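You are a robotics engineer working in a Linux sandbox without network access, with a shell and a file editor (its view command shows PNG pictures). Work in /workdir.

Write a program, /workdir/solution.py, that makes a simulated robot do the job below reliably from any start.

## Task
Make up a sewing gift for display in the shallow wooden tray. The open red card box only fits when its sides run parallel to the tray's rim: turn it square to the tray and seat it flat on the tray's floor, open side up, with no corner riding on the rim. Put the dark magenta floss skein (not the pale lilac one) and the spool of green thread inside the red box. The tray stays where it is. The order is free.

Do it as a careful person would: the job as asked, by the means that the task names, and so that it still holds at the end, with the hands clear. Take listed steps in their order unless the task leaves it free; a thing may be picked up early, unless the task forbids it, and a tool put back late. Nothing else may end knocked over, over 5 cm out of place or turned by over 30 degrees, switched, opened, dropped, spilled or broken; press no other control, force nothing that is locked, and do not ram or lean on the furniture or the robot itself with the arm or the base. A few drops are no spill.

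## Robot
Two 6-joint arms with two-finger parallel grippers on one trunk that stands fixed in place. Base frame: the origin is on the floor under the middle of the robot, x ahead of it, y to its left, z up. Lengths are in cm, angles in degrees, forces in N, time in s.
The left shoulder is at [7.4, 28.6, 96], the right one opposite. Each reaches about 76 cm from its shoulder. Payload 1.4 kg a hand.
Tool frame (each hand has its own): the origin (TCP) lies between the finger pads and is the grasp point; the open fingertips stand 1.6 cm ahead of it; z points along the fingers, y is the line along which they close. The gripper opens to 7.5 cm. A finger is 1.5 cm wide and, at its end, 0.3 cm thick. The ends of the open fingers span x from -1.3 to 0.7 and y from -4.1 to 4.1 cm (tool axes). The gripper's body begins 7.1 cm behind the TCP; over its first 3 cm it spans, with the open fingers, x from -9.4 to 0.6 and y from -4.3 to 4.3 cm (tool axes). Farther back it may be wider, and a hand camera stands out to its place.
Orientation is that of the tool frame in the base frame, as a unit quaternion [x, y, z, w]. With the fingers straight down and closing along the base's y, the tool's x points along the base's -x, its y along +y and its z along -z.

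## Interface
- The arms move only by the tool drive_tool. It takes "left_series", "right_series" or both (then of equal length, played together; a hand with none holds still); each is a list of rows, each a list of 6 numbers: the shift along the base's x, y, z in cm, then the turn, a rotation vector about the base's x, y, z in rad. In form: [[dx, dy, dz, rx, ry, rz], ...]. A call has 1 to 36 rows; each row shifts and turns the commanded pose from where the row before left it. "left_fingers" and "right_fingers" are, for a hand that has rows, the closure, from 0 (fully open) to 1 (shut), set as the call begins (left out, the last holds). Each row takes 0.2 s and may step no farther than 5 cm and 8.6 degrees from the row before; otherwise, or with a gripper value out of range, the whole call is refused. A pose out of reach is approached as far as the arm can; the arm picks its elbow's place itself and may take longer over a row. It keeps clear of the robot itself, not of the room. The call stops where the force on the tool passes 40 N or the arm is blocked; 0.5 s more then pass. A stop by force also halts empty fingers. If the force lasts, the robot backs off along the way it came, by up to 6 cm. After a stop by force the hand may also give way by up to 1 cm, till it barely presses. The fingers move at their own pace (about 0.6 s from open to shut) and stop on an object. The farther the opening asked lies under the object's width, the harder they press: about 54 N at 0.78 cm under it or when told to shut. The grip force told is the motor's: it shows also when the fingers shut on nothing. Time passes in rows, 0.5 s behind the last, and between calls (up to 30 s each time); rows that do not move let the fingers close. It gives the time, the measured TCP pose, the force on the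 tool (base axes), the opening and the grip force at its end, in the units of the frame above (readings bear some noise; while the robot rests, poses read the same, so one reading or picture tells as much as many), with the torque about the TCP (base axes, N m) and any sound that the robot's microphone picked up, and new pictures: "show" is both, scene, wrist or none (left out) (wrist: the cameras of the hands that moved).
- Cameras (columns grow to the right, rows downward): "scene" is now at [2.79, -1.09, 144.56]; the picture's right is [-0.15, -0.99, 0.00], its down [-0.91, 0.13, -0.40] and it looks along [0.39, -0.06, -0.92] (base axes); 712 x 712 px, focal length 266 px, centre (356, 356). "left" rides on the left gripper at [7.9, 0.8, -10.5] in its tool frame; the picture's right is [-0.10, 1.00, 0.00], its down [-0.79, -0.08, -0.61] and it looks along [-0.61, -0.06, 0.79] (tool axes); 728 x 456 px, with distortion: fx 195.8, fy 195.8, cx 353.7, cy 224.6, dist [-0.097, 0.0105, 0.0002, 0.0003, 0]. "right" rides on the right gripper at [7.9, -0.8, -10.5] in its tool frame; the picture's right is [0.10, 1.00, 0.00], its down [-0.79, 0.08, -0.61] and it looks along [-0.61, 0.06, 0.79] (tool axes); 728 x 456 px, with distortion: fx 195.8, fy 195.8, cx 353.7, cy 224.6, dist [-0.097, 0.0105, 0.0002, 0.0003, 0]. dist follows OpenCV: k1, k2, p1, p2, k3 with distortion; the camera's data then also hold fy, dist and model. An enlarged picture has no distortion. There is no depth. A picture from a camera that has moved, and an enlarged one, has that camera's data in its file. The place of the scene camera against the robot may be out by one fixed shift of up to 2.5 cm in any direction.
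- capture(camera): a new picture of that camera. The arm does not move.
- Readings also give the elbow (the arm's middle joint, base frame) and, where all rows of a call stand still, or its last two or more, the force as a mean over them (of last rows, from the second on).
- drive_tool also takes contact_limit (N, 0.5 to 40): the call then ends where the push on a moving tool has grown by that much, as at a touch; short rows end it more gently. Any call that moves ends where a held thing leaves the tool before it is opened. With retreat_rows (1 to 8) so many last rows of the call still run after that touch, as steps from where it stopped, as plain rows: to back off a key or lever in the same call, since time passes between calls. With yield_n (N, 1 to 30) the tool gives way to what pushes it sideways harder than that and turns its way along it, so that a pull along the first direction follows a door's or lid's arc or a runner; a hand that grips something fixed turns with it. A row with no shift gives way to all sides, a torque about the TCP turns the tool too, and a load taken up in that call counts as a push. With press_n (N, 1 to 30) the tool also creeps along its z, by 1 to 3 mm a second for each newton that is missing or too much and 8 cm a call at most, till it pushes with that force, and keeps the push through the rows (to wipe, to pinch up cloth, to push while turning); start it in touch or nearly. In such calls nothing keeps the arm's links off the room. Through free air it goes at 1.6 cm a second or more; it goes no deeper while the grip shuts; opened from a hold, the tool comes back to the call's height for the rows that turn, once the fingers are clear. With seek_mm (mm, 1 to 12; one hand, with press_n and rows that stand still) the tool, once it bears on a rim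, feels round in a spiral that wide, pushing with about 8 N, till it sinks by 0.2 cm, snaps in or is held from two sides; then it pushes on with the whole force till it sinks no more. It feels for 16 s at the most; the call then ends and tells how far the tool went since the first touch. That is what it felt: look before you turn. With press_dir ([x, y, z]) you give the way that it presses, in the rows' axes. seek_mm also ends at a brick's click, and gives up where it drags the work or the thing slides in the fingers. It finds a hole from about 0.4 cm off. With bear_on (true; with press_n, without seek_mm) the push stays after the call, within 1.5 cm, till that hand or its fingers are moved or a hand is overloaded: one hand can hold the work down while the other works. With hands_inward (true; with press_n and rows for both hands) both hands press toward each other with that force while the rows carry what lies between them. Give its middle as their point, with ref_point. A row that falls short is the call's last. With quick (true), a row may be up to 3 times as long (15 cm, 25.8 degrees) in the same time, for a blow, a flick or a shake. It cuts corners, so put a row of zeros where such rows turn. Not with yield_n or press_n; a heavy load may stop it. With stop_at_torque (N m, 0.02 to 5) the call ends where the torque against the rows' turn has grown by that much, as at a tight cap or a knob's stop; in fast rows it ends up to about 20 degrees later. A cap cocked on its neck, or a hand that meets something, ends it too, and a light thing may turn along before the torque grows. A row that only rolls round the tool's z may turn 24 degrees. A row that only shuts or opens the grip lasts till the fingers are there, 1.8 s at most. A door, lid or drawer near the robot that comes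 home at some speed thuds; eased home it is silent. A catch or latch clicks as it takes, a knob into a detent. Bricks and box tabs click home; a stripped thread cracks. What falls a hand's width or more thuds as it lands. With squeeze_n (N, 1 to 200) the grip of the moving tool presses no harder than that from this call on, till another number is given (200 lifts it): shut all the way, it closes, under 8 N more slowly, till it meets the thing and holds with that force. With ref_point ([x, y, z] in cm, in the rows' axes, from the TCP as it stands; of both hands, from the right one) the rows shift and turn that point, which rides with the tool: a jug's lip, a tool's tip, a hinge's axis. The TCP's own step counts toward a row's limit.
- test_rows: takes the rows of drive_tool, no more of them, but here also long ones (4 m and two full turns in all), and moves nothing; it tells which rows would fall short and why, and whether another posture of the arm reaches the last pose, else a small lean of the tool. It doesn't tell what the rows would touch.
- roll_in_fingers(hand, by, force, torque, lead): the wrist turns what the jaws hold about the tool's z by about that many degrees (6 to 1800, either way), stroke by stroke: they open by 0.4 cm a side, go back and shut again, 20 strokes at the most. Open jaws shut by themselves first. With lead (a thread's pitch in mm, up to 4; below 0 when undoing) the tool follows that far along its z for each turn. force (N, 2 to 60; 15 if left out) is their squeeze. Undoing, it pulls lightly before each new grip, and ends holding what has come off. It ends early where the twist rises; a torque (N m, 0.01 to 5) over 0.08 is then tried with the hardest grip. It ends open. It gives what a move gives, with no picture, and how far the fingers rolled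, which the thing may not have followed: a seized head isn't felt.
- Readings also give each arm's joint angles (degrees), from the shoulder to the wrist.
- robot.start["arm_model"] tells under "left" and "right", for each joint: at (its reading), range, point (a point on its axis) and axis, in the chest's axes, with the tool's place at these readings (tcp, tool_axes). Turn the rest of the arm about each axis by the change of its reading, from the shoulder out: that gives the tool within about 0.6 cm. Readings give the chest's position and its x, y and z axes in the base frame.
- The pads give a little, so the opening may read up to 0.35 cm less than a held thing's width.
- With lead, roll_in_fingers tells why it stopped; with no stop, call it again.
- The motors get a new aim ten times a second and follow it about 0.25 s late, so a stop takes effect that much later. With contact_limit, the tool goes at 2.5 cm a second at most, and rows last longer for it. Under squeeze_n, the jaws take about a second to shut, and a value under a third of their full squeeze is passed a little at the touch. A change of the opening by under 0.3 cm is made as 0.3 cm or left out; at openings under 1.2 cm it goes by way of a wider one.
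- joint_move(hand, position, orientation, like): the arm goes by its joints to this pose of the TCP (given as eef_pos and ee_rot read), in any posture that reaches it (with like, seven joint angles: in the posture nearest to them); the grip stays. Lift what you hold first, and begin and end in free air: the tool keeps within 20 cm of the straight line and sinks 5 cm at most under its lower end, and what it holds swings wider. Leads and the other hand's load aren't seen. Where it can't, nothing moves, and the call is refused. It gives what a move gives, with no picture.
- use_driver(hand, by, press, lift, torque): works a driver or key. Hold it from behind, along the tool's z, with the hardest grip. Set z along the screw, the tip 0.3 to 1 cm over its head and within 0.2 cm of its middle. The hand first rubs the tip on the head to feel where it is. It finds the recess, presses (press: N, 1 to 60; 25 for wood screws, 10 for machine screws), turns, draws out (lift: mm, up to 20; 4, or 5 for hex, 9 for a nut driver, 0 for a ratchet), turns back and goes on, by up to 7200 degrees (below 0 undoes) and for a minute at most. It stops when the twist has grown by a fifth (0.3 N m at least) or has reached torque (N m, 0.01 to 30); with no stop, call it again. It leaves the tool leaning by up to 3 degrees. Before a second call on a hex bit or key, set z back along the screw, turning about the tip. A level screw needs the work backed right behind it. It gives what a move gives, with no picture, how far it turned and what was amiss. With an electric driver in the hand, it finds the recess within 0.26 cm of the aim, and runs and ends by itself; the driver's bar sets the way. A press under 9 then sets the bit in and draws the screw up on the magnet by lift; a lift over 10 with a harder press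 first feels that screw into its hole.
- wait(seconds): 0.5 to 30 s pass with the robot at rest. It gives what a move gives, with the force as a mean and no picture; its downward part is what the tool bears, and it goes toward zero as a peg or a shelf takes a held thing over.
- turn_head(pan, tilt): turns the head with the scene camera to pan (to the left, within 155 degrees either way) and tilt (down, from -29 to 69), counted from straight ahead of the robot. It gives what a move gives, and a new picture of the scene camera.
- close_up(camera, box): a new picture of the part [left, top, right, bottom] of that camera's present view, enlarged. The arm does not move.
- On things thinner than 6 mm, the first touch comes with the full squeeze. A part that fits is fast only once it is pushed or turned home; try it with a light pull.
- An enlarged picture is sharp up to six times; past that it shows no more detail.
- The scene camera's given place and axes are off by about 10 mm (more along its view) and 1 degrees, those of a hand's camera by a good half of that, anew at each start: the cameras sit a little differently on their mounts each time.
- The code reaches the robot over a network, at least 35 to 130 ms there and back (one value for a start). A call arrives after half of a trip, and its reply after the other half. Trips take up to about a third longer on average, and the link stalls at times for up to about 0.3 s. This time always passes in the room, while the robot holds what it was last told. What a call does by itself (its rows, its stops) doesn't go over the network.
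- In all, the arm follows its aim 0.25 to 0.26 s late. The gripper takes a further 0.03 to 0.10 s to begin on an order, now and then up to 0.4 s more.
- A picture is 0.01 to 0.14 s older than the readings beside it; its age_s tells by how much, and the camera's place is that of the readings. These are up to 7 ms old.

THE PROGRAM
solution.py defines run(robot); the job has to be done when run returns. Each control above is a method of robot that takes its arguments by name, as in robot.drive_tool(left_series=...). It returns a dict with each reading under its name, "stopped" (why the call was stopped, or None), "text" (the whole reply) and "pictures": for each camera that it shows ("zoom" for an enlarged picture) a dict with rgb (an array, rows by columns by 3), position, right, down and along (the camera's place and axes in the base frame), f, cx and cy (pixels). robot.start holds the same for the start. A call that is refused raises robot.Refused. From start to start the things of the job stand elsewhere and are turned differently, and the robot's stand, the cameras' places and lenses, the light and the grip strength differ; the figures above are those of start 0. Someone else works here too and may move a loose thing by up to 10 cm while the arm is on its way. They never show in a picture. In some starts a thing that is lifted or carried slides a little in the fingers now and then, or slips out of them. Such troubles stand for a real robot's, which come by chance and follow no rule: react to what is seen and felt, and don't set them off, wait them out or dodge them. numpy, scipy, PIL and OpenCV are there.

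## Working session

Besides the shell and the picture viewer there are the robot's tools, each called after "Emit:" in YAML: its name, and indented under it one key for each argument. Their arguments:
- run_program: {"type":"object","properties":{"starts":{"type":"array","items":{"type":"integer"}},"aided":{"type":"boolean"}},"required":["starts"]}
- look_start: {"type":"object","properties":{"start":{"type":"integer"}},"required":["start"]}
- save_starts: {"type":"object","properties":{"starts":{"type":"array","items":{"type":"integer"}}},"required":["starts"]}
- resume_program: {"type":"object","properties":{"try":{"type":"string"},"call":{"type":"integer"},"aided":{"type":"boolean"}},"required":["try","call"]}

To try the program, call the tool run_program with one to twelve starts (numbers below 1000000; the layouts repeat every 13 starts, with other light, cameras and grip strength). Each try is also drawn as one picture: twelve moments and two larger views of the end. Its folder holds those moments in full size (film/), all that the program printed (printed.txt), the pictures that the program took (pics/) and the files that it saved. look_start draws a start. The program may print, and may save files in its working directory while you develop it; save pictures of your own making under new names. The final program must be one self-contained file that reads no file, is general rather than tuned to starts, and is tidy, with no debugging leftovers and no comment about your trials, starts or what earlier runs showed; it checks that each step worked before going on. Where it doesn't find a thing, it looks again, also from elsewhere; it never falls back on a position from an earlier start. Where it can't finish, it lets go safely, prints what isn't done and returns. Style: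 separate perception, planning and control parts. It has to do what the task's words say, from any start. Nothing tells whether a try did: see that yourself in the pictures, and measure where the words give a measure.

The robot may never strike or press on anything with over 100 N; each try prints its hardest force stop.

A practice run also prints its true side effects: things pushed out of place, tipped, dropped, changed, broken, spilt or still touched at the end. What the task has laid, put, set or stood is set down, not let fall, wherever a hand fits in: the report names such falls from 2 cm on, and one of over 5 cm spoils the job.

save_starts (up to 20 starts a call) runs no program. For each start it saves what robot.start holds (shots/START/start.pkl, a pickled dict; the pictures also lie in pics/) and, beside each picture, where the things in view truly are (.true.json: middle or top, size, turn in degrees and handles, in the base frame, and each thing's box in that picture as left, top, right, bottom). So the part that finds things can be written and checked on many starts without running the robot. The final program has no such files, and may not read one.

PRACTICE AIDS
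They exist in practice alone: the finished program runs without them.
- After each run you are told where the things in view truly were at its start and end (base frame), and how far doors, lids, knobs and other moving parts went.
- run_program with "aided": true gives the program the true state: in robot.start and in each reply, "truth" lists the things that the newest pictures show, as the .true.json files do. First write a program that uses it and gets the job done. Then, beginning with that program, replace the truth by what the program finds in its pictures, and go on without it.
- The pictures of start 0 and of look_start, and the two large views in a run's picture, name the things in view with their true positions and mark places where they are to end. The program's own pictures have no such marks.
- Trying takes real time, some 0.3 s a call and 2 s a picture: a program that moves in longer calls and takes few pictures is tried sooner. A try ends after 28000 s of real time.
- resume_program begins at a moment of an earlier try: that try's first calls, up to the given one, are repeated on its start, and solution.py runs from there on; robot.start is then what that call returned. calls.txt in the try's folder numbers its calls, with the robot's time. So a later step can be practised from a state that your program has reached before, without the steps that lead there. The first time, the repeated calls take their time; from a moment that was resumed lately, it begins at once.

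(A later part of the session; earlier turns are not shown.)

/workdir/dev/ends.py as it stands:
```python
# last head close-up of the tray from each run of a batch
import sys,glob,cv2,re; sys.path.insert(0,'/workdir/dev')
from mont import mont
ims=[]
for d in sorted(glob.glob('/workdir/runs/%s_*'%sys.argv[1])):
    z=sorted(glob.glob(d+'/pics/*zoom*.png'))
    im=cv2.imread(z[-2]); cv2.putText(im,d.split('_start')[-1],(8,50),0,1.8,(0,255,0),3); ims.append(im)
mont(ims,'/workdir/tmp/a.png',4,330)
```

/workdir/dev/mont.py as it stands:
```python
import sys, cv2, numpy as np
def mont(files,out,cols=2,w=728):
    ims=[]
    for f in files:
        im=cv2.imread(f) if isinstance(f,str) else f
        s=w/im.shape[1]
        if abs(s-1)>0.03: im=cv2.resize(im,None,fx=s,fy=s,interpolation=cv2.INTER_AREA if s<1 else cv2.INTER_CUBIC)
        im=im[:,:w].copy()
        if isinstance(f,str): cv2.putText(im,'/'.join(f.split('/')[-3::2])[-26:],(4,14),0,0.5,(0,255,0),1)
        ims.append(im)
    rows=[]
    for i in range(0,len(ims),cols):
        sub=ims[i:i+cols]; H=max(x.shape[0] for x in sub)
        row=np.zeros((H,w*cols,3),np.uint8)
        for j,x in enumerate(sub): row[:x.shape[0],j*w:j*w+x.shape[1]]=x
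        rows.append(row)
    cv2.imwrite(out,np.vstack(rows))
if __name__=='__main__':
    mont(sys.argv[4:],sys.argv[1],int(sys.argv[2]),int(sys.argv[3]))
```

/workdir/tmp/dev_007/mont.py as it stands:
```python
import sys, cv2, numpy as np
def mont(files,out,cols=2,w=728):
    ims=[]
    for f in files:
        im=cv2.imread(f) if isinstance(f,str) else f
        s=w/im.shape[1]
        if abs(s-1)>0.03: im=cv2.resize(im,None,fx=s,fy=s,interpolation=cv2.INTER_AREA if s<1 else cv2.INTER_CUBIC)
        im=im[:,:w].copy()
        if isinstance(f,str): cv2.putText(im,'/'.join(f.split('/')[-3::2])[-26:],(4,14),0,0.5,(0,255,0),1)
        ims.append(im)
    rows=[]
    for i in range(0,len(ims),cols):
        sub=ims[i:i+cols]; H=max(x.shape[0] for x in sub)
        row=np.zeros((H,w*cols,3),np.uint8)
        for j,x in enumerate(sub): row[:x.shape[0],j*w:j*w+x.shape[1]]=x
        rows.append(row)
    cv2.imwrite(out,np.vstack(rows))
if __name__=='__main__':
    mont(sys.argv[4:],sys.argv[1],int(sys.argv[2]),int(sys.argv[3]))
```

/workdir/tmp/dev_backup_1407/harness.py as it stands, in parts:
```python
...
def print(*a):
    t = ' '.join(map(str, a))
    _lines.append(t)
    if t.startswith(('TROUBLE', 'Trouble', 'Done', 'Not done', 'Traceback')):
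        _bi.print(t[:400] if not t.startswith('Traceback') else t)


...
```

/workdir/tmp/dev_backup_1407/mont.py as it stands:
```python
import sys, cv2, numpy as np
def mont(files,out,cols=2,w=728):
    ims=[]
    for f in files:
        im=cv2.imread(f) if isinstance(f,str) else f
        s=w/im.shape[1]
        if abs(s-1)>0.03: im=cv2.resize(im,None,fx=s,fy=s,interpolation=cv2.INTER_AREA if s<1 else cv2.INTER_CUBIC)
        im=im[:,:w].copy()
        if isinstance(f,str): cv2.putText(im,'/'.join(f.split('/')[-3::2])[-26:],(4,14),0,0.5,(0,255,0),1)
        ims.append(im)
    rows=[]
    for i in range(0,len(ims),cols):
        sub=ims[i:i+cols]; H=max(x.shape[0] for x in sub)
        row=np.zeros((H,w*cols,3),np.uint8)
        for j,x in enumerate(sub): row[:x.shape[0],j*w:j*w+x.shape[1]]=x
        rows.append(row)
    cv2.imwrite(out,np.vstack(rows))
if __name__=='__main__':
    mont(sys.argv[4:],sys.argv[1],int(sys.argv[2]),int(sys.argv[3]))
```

View /workdir/tmp/a.png

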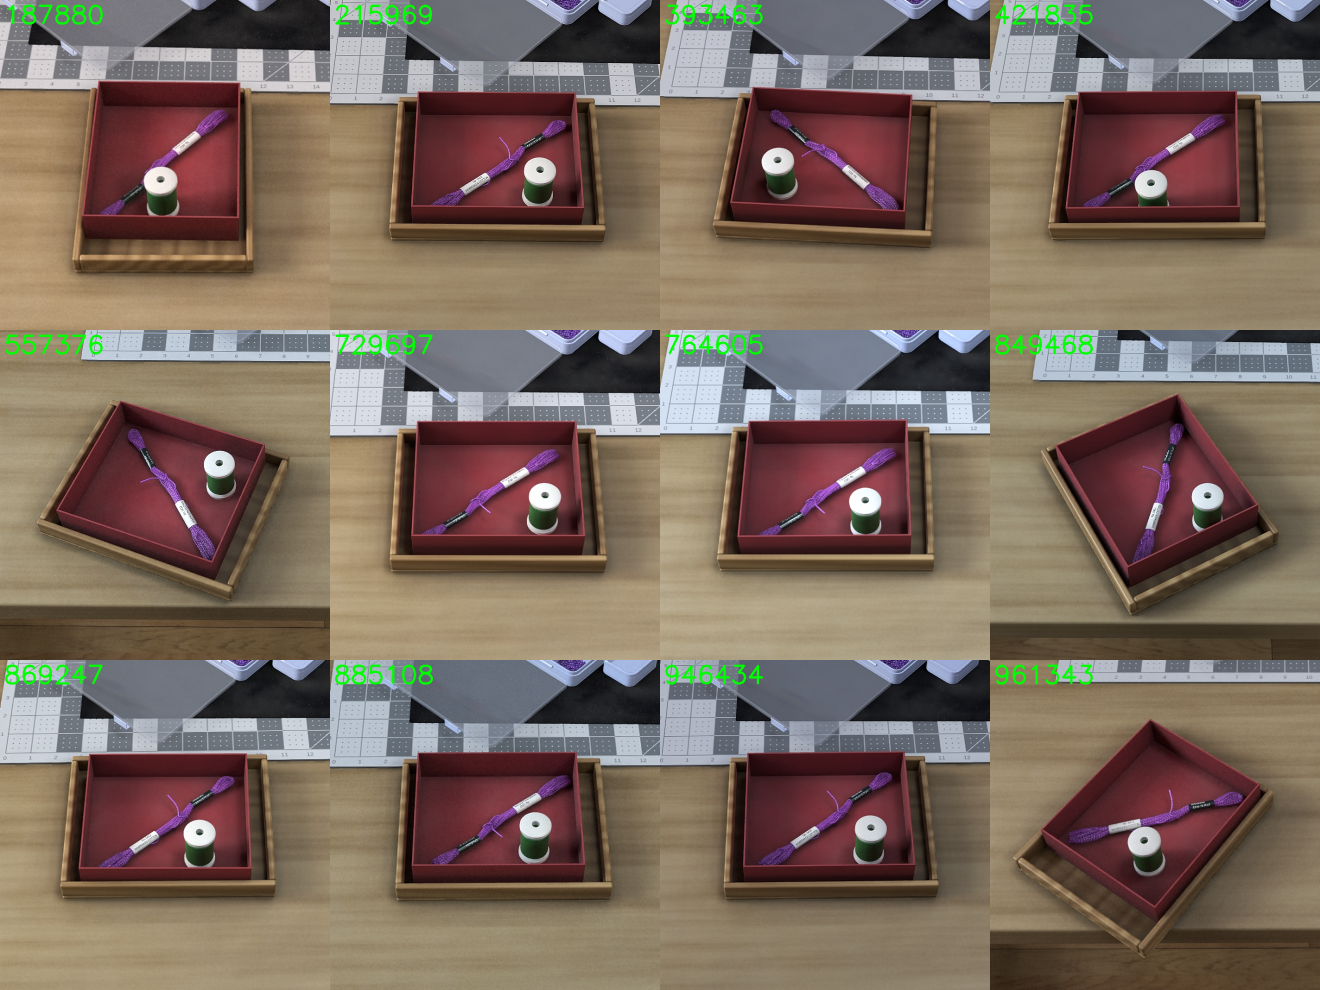

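Emit:
run_program:
  starts: [17328,150540,201683,502439,180066,779185,32570,848412,548438,371210,689841,441568]

```text
start 17328: the program ran to its end; ended at 238 s after 141 calls; force stops 0; side effects: none; picture: runs/029_start17328/film.png
truly, at the start (base frame, cm): red gift box middle [52.4, -26.6, 77.7], turned -106.0 degrees; floss tray top [53.1, -0.9, 76.3], turned 86.0 degrees; magenta floss skein middle [50.2, 28.3, 76.7], turned 130.0 degrees; red gift box top [52.4, -26.6, 76.1], turned -106.0 degrees; thread spool middle [40.5, -16.1, 78.1], turned 149.0 degrees; floss tray middle [53.1, -0.9, 77.1], turned 86.0 degrees
truly, at the end (base frame, cm): red gift box middle [53.1, -1.3, 78.1], turned -94.0 degrees; floss tray top [53.1, -0.9, 76.3], turned 86.0 degrees; magenta floss skein middle [53.3, -0.9, 77.2], turned 167.0 degrees; red gift box top [53.1, -1.3, 76.5], turned -94.0 degrees; thread spool middle [49.9, -4.4, 78.7], turned 145.0 degrees; order card middle [39.5, -77.5, 76.0], turned -93.0 degrees
truly, parts that move: seed bead organiser lid turns from 0 (shut) to 180 (open) degrees: 180 at the start, 180 to 180 on the way, 180 at the end; lint roller drum turns from 0 (shut) to 360 (open) degrees: -0 at the start, -0 to -0 on the way, -0 at the end; cut bead organiser lid turns from 0 (shut) to 180 (open) degrees: 180 at the start, 180 to 180 on the way, 180 at the end; light box power button slides from 0 (shut) to 2 (open) mm: -0 at the start, -0 to -0 on the way, -0 at the end
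Done: the box is seated in the tray, with the skein and the spool in it.

start 150540: the program ran to its end; ended at 222 s after 138 calls; force stops 0; side effects: none; picture: runs/029_start150540/film.png
truly, at the start (base frame, cm): red gift box middle [45.9, -28.7, 77.7], turned -78.0 degrees; floss tray top [53.5, -1.0, 76.3], turned -90.0 degrees; magenta floss skein middle [48.7, 22.9, 76.7], turned 6.0 degrees; red gift box top [45.9, -28.7, 76.1], turned -78.0 degrees; thread spool middle [42.7, -16.0, 78.1], turned 58.0 degrees; floss tray middle [53.5, -1.0, 77.1], turned -90.0 degrees; order card middle [39.5, -82.5, 76.0], turned -93.0 degrees
truly, at the end (base frame, cm): red gift box middle [53.5, -1.2, 78.1], turned -90.0 degrees; floss tray top [53.5, -1.0, 76.3], turned -90.0 degrees; magenta floss skein middle [54.0, -0.8, 77.2], turned -4.0 degrees; red gift box top [53.5, -1.2, 76.5], turned -90.0 degrees; thread spool middle [50.6, -4.8, 78.7], turned 56.0 degrees
truly, parts that move: seed bead organiser lid turns from 0 (shut) to 180 (open) degrees: 180 at the start, 180 to 180 on the way, 180 at the end; lint roller drum turns from 0 (shut) to 360 (open) degrees: -0 at the start, -0 to -0 on the way, -0 at the end; cut bead organiser lid turns from 0 (shut) to 180 (open) degrees: 180 at the start, 180 to 180 on the way, 180 at the end; spray bottle trigger turns from 0 (shut) to 20 (open) degrees: -0 at the start, -0 to -0 on the way, -0 at the end; light box power button slides from 0 (shut) to 2 (open) mm: -0 at the start, -0 to -0 on the way, -0 at the end; small hoop thumbscrew turns from 0 (shut) to 1440 (open) degrees: 0 at the start, 0 to 0 on the way, 0 at the end
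Done: the box is seated in the tray, with the skein and the spool in it.

start 201683: the program ran to its end; ended at 231 s after 135 calls; force stops 0; side effects: none; picture: runs/029_start201683/film.png
truly, at the start (base frame, cm): red gift box middle [44.7, -31.4, 77.7], turned 37.0 degrees; floss tray top [44.7, 11.1, 76.3], turned -110.0 degrees; magenta floss skein middle [45.4, 36.4, 76.7], turned 28.0 degrees; red gift box top [44.7, -31.4, 76.1], turned 37.0 degrees; thread spool middle [47.8, -17.9, 78.1], turned 27.0 degrees; floss tray middle [44.7, 11.1, 77.1], turned -110.0 degrees
truly, at the end (base frame, cm): red gift box middle [45.0, 11.3, 78.1], turned 69.0 degrees; floss tray top [44.7, 11.1, 76.3], turned -110.0 degrees; magenta floss skein middle [45.2, 11.3, 77.2], turned 77.0 degrees; red gift box top [45.0, 11.3, 76.5], turned 69.0 degrees; thread spool middle [45.6, 6.6, 78.7], turned 22.0 degrees; floss tray middle [44.7, 11.1, 77.1], turned -110.0 degrees; order card middle [39.5, -77.5, 76.0], turned -93.0 degrees
truly, parts that move: seed bead organiser lid turns from 0 (shut) to 180 (open) degrees: 180 at the start, 180 to 180 on the way, 180 at the end; lint roller drum turns from 0 (shut) to 360 (open) degrees: -0 at the start, -0 to -0 on the way, -0 at the end; cut bead organiser lid turns from 0 (shut) to 180 (open) degrees: 180 at the start, 180 to 180 on the way, 180 at the end; spray bottle trigger turns from 0 (shut) to 20 (open) degrees: -0 at the start, -0 to -0 on the way, -0 at the end; small hoop thumbscrew turns from 0 (shut) to 1440 (open) degrees: 0 at the start, 0 to 0 on the way, 0 at the end; light box power button slides from 0 (shut) to 2 (open) mm: -0 at the start, -0 to -0 on the way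, -0 at the end
Done: the box is seated in the tray, with the skein and the spool in it.

start 502439: the program ran to its end; ended at 235 s after 142 calls; force stops 0; side effects: none; picture: runs/029_start502439/film.png
truly, at the start (base frame, cm): red gift box middle [42.1, -22.3, 77.7], turned 30.0 degrees; floss tray top [53.5, 4.0, 76.3], turned -90.0 degrees; magenta floss skein middle [44.7, 36.0, 76.7], turned 45.0 degrees; red gift box top [42.1, -22.3, 76.1], turned 30.0 degrees; thread spool middle [40.2, 5.3, 78.1], turned 19.0 degrees; floss tray middle [53.5, 4.0, 77.1], turned -90.0 degrees; order card middle [39.5, -77.5, 76.0], turned -93.0 degrees
truly, at the end (base frame, cm): red gift box middle [53.7, 4.3, 78.1], turned 90.0 degrees; floss tray top [53.5, 4.0, 76.3], turned -90.0 degrees; magenta floss skein middle [54.3, 4.1, 77.2], turned -3.0 degrees; red gift box top [53.7, 4.3, 76.5], turned 90.0 degrees; thread spool middle [50.3, 1.5, 78.7], turned 20.0 degrees; order card middle [39.5, -77.5, 76.0], turned -93.0 degrees
truly, parts that move: seed bead organiser lid turns from 0 (shut) to 180 (open) degrees: 180 at the start, 180 to 180 on the way, 180 at the end; lint roller drum turns from 0 (shut) to 360 (open) degrees: -0 at the start, -0 to -0 on the way, -0 at the end; cut bead organiser lid turns from 0 (shut) to 180 (open) degrees: 180 at the start, 180 to 180 on the way, 180 at the end; spray bottle trigger turns from 0 (shut) to 20 (open) degrees: -0 at the start, -0 to -0 on the way, -0 at the end; light box power button slides from 0 (shut) to 2 (open) mm: -0 at the start, -0 to -0 on the way, -0 at the end
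Trouble with the spool: the spool is no longer where it was. Looking again.
Done: the box is seated in the tray, with the skein and the spool in it.

start 180066: the program ran to its end; ended at 247 s after 146 calls; force stops 0; side effects: none; picture: runs/029_start180066/film.png
truly, at the start (base frame, cm): red gift box middle [48.7, -31.4, 77.7], turned 99.0 degrees; floss tray top [58.5, -1.0, 76.3], turned -90.0 degrees; magenta floss skein middle [57.9, 26.4, 76.7], turned -160.0 degrees; red gift box top [48.7, -31.4, 76.1], turned 99.0 degrees; thread spool middle [50.7, -16.5, 78.1], turned 141.0 degrees; floss tray middle [58.5, -1.0, 77.1], turned -90.0 degrees; order card middle [44.5, -82.5, 76.0], turned -93.0 degrees
truly, at the end (base frame, cm): red gift box middle [58.8, -0.9, 78.1], turned 90.0 degrees; floss tray top [58.5, -1.0, 76.3], turned -90.0 degrees; magenta floss skein middle [59.3, -0.6, 77.2], turned 174.0 degrees; red gift box top [58.8, -0.9, 76.5], turned 90.0 degrees; thread spool middle [55.7, -4.1, 78.7], turned 140.0 degrees
truly, parts that move: cut bead organiser lid turns from 0 (shut) to 180 (open) degrees: 180 at the start, 180 to 180 on the way, 180 at the end; seed bead organiser lid turns from 0 (shut) to 180 (open) degrees: 180 at the start, 180 to 180 on the way, 180 at the end; light box power button slides from 0 (shut) to 2 (open) mm: -0 at the start, -0 to -0 on the way, -0 at the end; lint roller drum turns from 0 (shut) to 360 (open) degrees: -0 at the start, -0 to -0 on the way, -0 at the end
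Done: the box is seated in the tray, with the skein and the spool in it.

start 779185: the program ran to its end; ended at 254 s after 146 calls; force stops 0; side effects: none; picture: runs/029_start779185/film.png
truly, at the start (base frame, cm): red gift box middle [47.6, -22.4, 77.7], turned 40.0 degrees; floss tray top [55.8, 3.6, 76.3], turned 1.0 degrees; magenta floss skein middle [47.7, 29.4, 76.7], turned -112.0 degrees; red gift box top [47.6, -22.4, 76.1], turned 40.0 degrees; thread spool middle [40.7, 6.0, 78.1], turned -21.0 degrees; order card middle [44.5, -72.5, 76.0], turned -93.0 degrees; floss tray middle [55.8, 3.6, 77.1], turned 1.0 degrees
truly, at the end (base frame, cm): red gift box middle [57.1, 3.7, 78.1], turned -180.0 degrees; floss tray top [55.8, 3.6, 76.3], turned 1.0 degrees; magenta floss skein middle [58.1, 4.3, 77.2], turned -177.0 degrees; red gift box top [57.1, 3.7, 76.5], turned -180.0 degrees; thread spool middle [53.9, 1.8, 78.7], turned -21.0 degrees; order card middle [44.5, -72.5, 76.0], turned -93.0 degrees; brown gift box lid middle [57.5, -73.0, 79.0], turned -90.0 degrees
truly, parts that move: seed bead organiser lid turns from 0 (shut) to 180 (open) degrees: 180 at the start, 180 to 180 on the way, 180 at the end; cut bead organiser lid turns from 0 (shut) to 180 (open) degrees: 180 at the start, 180 to 180 on the way, 180 at the end; spray bottle trigger turns from 0 (shut) to 20 (open) degrees: -0 at the start, -0 to -0 on the way, -0 at the end
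Done: the box is seated in the tray, with the skein and the spool in it.

start 32570: the program ran to its end; ended at 245 s after 138 calls; force stops 0; side effects: none; picture: runs/029_start32570/film.png
truly, at the start (base frame, cm): red gift box middle [47.0, -30.6, 77.7], turned 23.0 degrees; floss tray top [52.8, 4.2, 76.3], turned -92.0 degrees; magenta floss skein middle [54.0, 36.7, 76.7], turned 58.0 degrees; red gift box top [47.0, -30.6, 76.1], turned 23.0 degrees; thread spool middle [36.3, -17.2, 78.1], turned 79.0 degrees; floss tray middle [52.8, 4.2, 77.1], turned -92.0 degrees
truly, at the end (base frame, cm): red gift box middle [52.7, 4.6, 78.1], turned 88.0 degrees; floss tray top [52.8, 4.2, 76.3], turned -92.0 degrees; magenta floss skein middle [52.7, 4.4, 77.2], turned 95.0 degrees; red gift box top [52.7, 4.6, 76.5], turned 88.0 degrees; thread spool middle [49.8, 9.0, 78.7], turned 90.0 degrees; order card middle [39.5, -77.5, 76.0], turned -93.0 degrees
truly, parts that move: seed bead organiser lid turns from 0 (shut) to 180 (open) degrees: 180 at the start, 180 to 180 on the way, 180 at the end; lint roller drum turns from 0 (shut) to 360 (open) degrees: -0 at the start, -0 to -0 on the way, -0 at the end; cut bead organiser lid turns from 0 (shut) to 180 (open) degrees: 180 at the start, 180 to 180 on the way, 180 at the end; light box power button slides from 0 (shut) to 2 (open) mm: -0 at the start, -0 to -0 on the way, -0 at the end
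Done: the box is seated in the tray, with the skein and the spool in it.

start 848412: the program ran to its end; ended at 250 s after 154 calls; force stops 0; side effects: none; picture: runs/029_start848412/film.png
truly, at the start (base frame, cm): red gift box middle [50.6, -24.5, 77.7], turned -74.0 degrees; floss tray top [43.4, 10.5, 76.3], turned -35.0 degrees; magenta floss skein middle [55.5, 37.2, 76.7], turned -4.0 degrees; red gift box top [50.6, -24.5, 76.1], turned -74.0 degrees; thread spool middle [43.3, -5.5, 78.1], turned 4.0 degrees; floss tray middle [43.4, 10.5, 77.1], turned -35.0 degrees; order card middle [39.5, -77.5, 76.0], turned -93.0 degrees
truly, at the end (base frame, cm): red gift box middle [44.1, 10.1, 78.1], turned -35.0 degrees; floss tray top [43.4, 10.5, 76.3], turned -35.0 degrees; magenta floss skein middle [44.7, 10.2, 77.2], turned -30.0 degrees; red gift box top [44.1, 10.1, 76.5], turned -35.0 degrees; thread spool middle [39.2, 10.5, 78.7], turned -2.0 degrees; order card middle [39.5, -77.5, 76.0], turned -93.0 degrees; floss tray middle [43.4, 10.5, 77.1], turned -35.0 degrees
truly, parts that move: seed bead organiser lid turns from 0 (shut) to 180 (open) degrees: 180 at the start, 180 to 180 on the way, 180 at the end; lint roller drum turns from 0 (shut) to 360 (open) degrees: -0 at the start, -0 to -0 on the way, -0 at the end; cut bead organiser lid turns from 0 (shut) to 180 (open) degrees: 180 at the start, 180 to 180 on the way, 180 at the end; spray bottle trigger turns from 0 (shut) to 20 (open) degrees: -0 at the start, -0 to -0 on the way, -0 at the end; small hoop thumbscrew turns from 0 (shut) to 1440 (open) degrees: 0 at the start, 0 to 0 on the way, 0 at the end; light box power button slides from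 0 (shut) to 2 (open) mm: -0 at the start, -0 to -0 on the way, -0 at the end
Trouble with the box: the box does not show where it was. Looking again.
Done: the box is seated in the tray, with the skein and the spool in it.

start 548438: the program ran to its end; ended at 277 s after 168 calls; force stops 0; side effects: none; picture: runs/029_start548438/film.png
truly, at the start (base frame, cm): red gift box middle [44.9, -33.3, 77.7], turned -31.0 degrees; floss tray top [53.5, -1.0, 76.3], turned -90.0 degrees; magenta floss skein middle [49.7, 28.7, 76.7], turned 170.0 degrees; red gift box top [44.9, -33.3, 76.1], turned -31.0 degrees; thread spool middle [37.4, -7.2, 78.1], turned -128.0 degrees; floss tray middle [53.5, -1.0, 77.1], turned -90.0 degrees
truly, at the end (base frame, cm): red gift box middle [54.0, -0.6, 78.1], turned -90.0 degrees; floss tray top [53.6, -1.0, 76.3], turned -90.0 degrees; magenta floss skein middle [54.2, -0.4, 77.2], turned 174.0 degrees; red gift box top [54.0, -0.6, 76.5], turned -90.0 degrees; thread spool middle [52.0, -4.0, 78.7], turned -125.0 degrees
truly, parts that move: seed bead organiser lid turns from 0 (shut) to 180 (open) degrees: 180 at the start, 180 to 180 on the way, 180 at the end; lint roller drum turns from 0 (shut) to 360 (open) degrees: -0 at the start, -0 to -0 on the way, -0 at the end; cut bead organiser lid turns from 0 (shut) to 180 (open) degrees: 180 at the start, 180 to 180 on the way, 180 at the end; light box power button slides from 0 (shut) to 2 (open) mm: -0 at the start, -0 to -0 on the way, -0 at the end; small hoop thumbscrew turns from 0 (shut) to 1440 (open) degrees: 0 at the start, 0 to 0 on the way, 0 at the end
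Trouble with the box: the box does not show where it was. Looking again.
Done: the box is seated in the tray, with the skein and the spool in it.

start 371210: the program ran to its end; ended at 257 s after 156 calls; force stops 0; side effects: none; picture: runs/029_start371210/film.png
truly, at the start (base frame, cm): red gift box middle [45.9, -26.8, 77.7], turned -34.0 degrees; floss tray top [53.5, -1.0, 76.3], turned -90.0 degrees; magenta floss skein middle [49.4, 31.6, 76.7], turned -32.0 degrees; red gift box top [45.9, -26.8, 76.1], turned -34.0 degrees; thread spool middle [42.0, 3.2, 78.1], turned -137.0 degrees; floss tray middle [53.5, -1.0, 77.1], turned -90.0 degrees
truly, at the end (base frame, cm): red gift box middle [53.2, -1.6, 78.1], turned -90.0 degrees; floss tray top [53.5, -1.0, 76.3], turned -90.0 degrees; magenta floss skein middle [53.7, -1.3, 77.2], turned -3.0 degrees; red gift box top [53.2, -1.6, 76.5], turned -90.0 degrees; thread spool middle [50.3, -5.2, 78.7], turned -137.0 degrees
truly, parts that move: seed bead organiser lid turns from 0 (shut) to 180 (open) degrees: 180 at the start, 180 to 180 on the way, 180 at the end; lint roller drum turns from 0 (shut) to 360 (open) degrees: -0 at the start, -0 to -0 on the way, -0 at the end; cut bead organiser lid turns from 0 (shut) to 180 (open) degrees: 180 at the start, 180 to 180 on the way, 180 at the end; spray bottle trigger turns from 0 (shut) to 20 (open) degrees: -0 at the start, -0 to -0 on the way, -0 at the end; light box power button slides from 0 (shut) to 2 (open) mm: -0 at the start, -0 to -0 on the way, -0 at the end
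Trouble with the box: the box does not show where it was. Looking again.
Done: the box is seated in the tray, with the skein and the spool in it.

start 689841: the program ran to its end; ended at 243 s after 144 calls; force stops 0; side effects: none; picture: runs/029_start689841/film.png
truly, at the start (base frame, cm): red gift box middle [53.5, -33.2, 77.7], turned -159.0 degrees; floss tray top [51.5, 3.3, 76.3], turned -150.0 degrees; magenta floss skein middle [65.7, 29.7, 76.7], turned 69.0 degrees; red gift box top [53.5, -33.2, 76.1], turned -159.0 degrees; thread spool middle [54.7, -14.0, 78.1], turned 36.0 degrees; floss tray middle [51.5, 3.3, 77.1], turned -150.0 degrees
truly, at the end (base frame, cm): red gift box middle [52.1, 3.2, 78.1], turned -151.0 degrees; floss tray top [51.5, 3.3, 76.3], turned -150.0 degrees; magenta floss skein middle [52.5, 3.5, 77.2], turned 35.0 degrees; red gift box top [52.1, 3.2, 76.5], turned -151.0 degrees; thread spool middle [49.5, -0.9, 78.7], turned 35.0 degrees
truly, parts that move: cut bead organiser lid turns from 0 (shut) to 180 (open) degrees: 180 at the start, 180 to 180 on the way, 180 at the end; seed bead organiser lid turns from 0 (shut) to 180 (open) degrees: 180 at the start, 180 to 180 on the way, 180 at the end; light box power button slides from 0 (shut) to 2 (open) mm: -0 at the start, -0 to -0 on the way, -0 at the end; small hoop thumbscrew turns from 0 (shut) to 1440 (open) degrees: 0 at the start, 0 to 0 on the way, 0 at the end; lint roller drum turns from 0 (shut) to 360 (open) degrees: -0 at the start, -0 to -0 on the way, -0 at the end
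Done: the box is seated in the tray, with the skein and the spool in it.

start 441568: the program ran to its end; ended at 232 s after 137 calls; force stops 0; side effects: none; picture: runs/029_start441568/film.png
truly, at the start (base frame, cm): red gift box middle [49.3, -22.2, 77.7], turned -113.0 degrees; floss tray top [53.5, 4.0, 76.3], turned -90.0 degrees; magenta floss skein middle [46.3, 27.4, 76.7], turned -136.0 degrees; red gift box top [49.3, -22.2, 76.1], turned -113.0 degrees; thread spool middle [36.9, -17.5, 78.1], turned -124.0 degrees; floss tray middle [53.5, 4.0, 77.1], turned -90.0 degrees; order card middle [39.5, -77.5, 76.0], turned -93.0 degrees; brown gift box lid middle [52.5, -78.0, 79.0], turned -90.0 degrees
truly, at the end (base frame, cm): red gift box middle [53.7, 4.2, 78.1], turned -90.0 degrees; floss tray top [53.5, 4.0, 76.3], turned -90.0 degrees; magenta floss skein middle [54.3, 3.8, 77.2], turned 174.0 degrees; red gift box top [53.7, 4.2, 76.5], turned -90.0 degrees; thread spool middle [50.5, 0.6, 78.7], turned -140.0 degrees; order card middle [39.5, -77.5, 76.0], turned -93.0 degrees
truly, parts that move: seed bead organiser lid turns from 0 (shut) to 180 (open) degrees: 180 at the start, 180 to 180 on the way, 180 at the end; lint roller drum turns from 0 (shut) to 360 (open) degrees: -0 at the start, -0 to -0 on the way, -0 at the end; cut bead organiser lid turns from 0 (shut) to 180 (open) degrees: 180 at the start, 180 to 180 on the way, 180 at the end; spray bottle trigger turns from 0 (shut) to 20 (open) degrees: -0 at the start, -0 to -0 on the way, -0 at the end; light box power button slides from 0 (shut) to 2 (open) mm: -0 at the start, -0 to -0 on the way, -0 at the end; small hoop thumbscrew turns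 from 0 (shut) to 1440 (open) degrees: 0 at the start, 0 to 0 on the way, 0 at the end
Done: the box is seated in the tray, with the skein and the spool in it.
```

```bash
cd /workdir && python3 dev/ends.py 029; python3 dev/moves.py 029
```

```text
150540 tray 0.1 cm 0.0 deg | trouble [] | []
17328 tray 0.0 cm 0.0 deg | trouble [] | []
180066 tray 0.1 cm 0.0 deg | trouble [] | []
201683 tray 0.1 cm 0.1 deg | trouble [] | []
32570 tray 0.1 cm -0.0 deg | trouble [] | []
371210 tray 0.1 cm 0.1 deg | trouble ['box'] | ['047 box moved 6.9']
441568 tray 0.0 cm -180.0 deg | trouble [] | []
502439 tray 0.0 cm -0.1 deg | trouble ['spool'] | ['137 spool moved 5.4']
548438 tray 0.0 cm -0.1 deg | trouble ['box'] | ['047 box moved 6.6']
689841 tray 0.1 cm -0.1 deg | trouble [] | []
779185 tray 0.0 cm -0.1 deg | trouble [] | []
848412 tray 0.0 cm 0.0 deg | trouble ['box'] | ['050 box moved 9.4']
```

View /workdir/tmp/a.png

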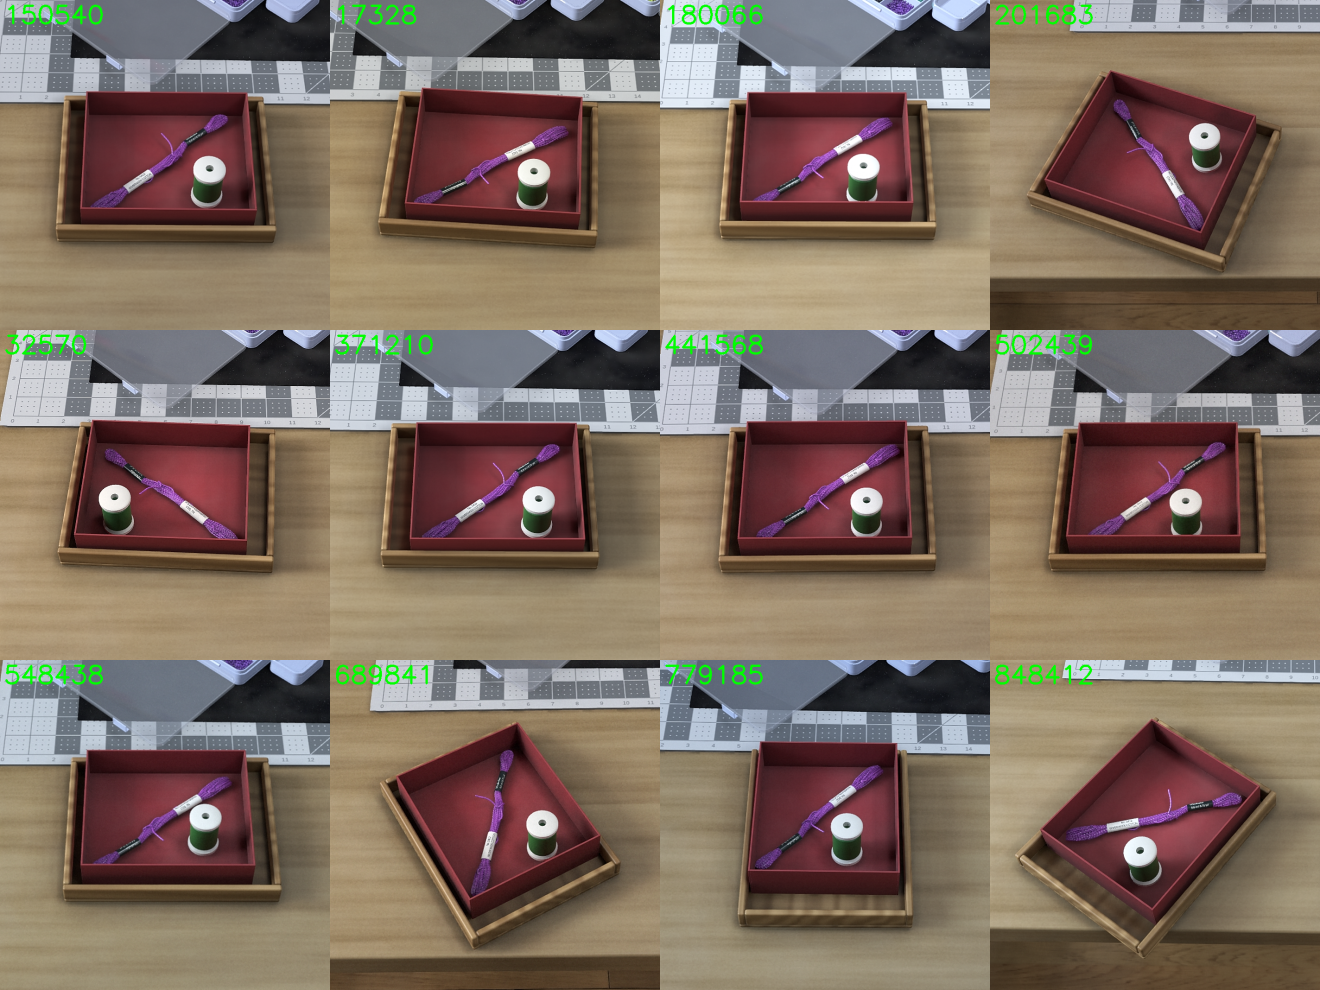

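```bash
python3 -c "print([(n,n%13) for n in [605395, 620697, 654264, 888109, 792463, 253068, 211427, 737928, 56245, 100005, 400006, 900012]])"
```

```text
[(605395, 11), (620697, 12), (654264, 0), (888109, 1), (792463, 9), (253068, 10), (211427, 8), (737928, 9), (56245, 7), (100005, 9), (400006, 9), (900012, 9)]
```

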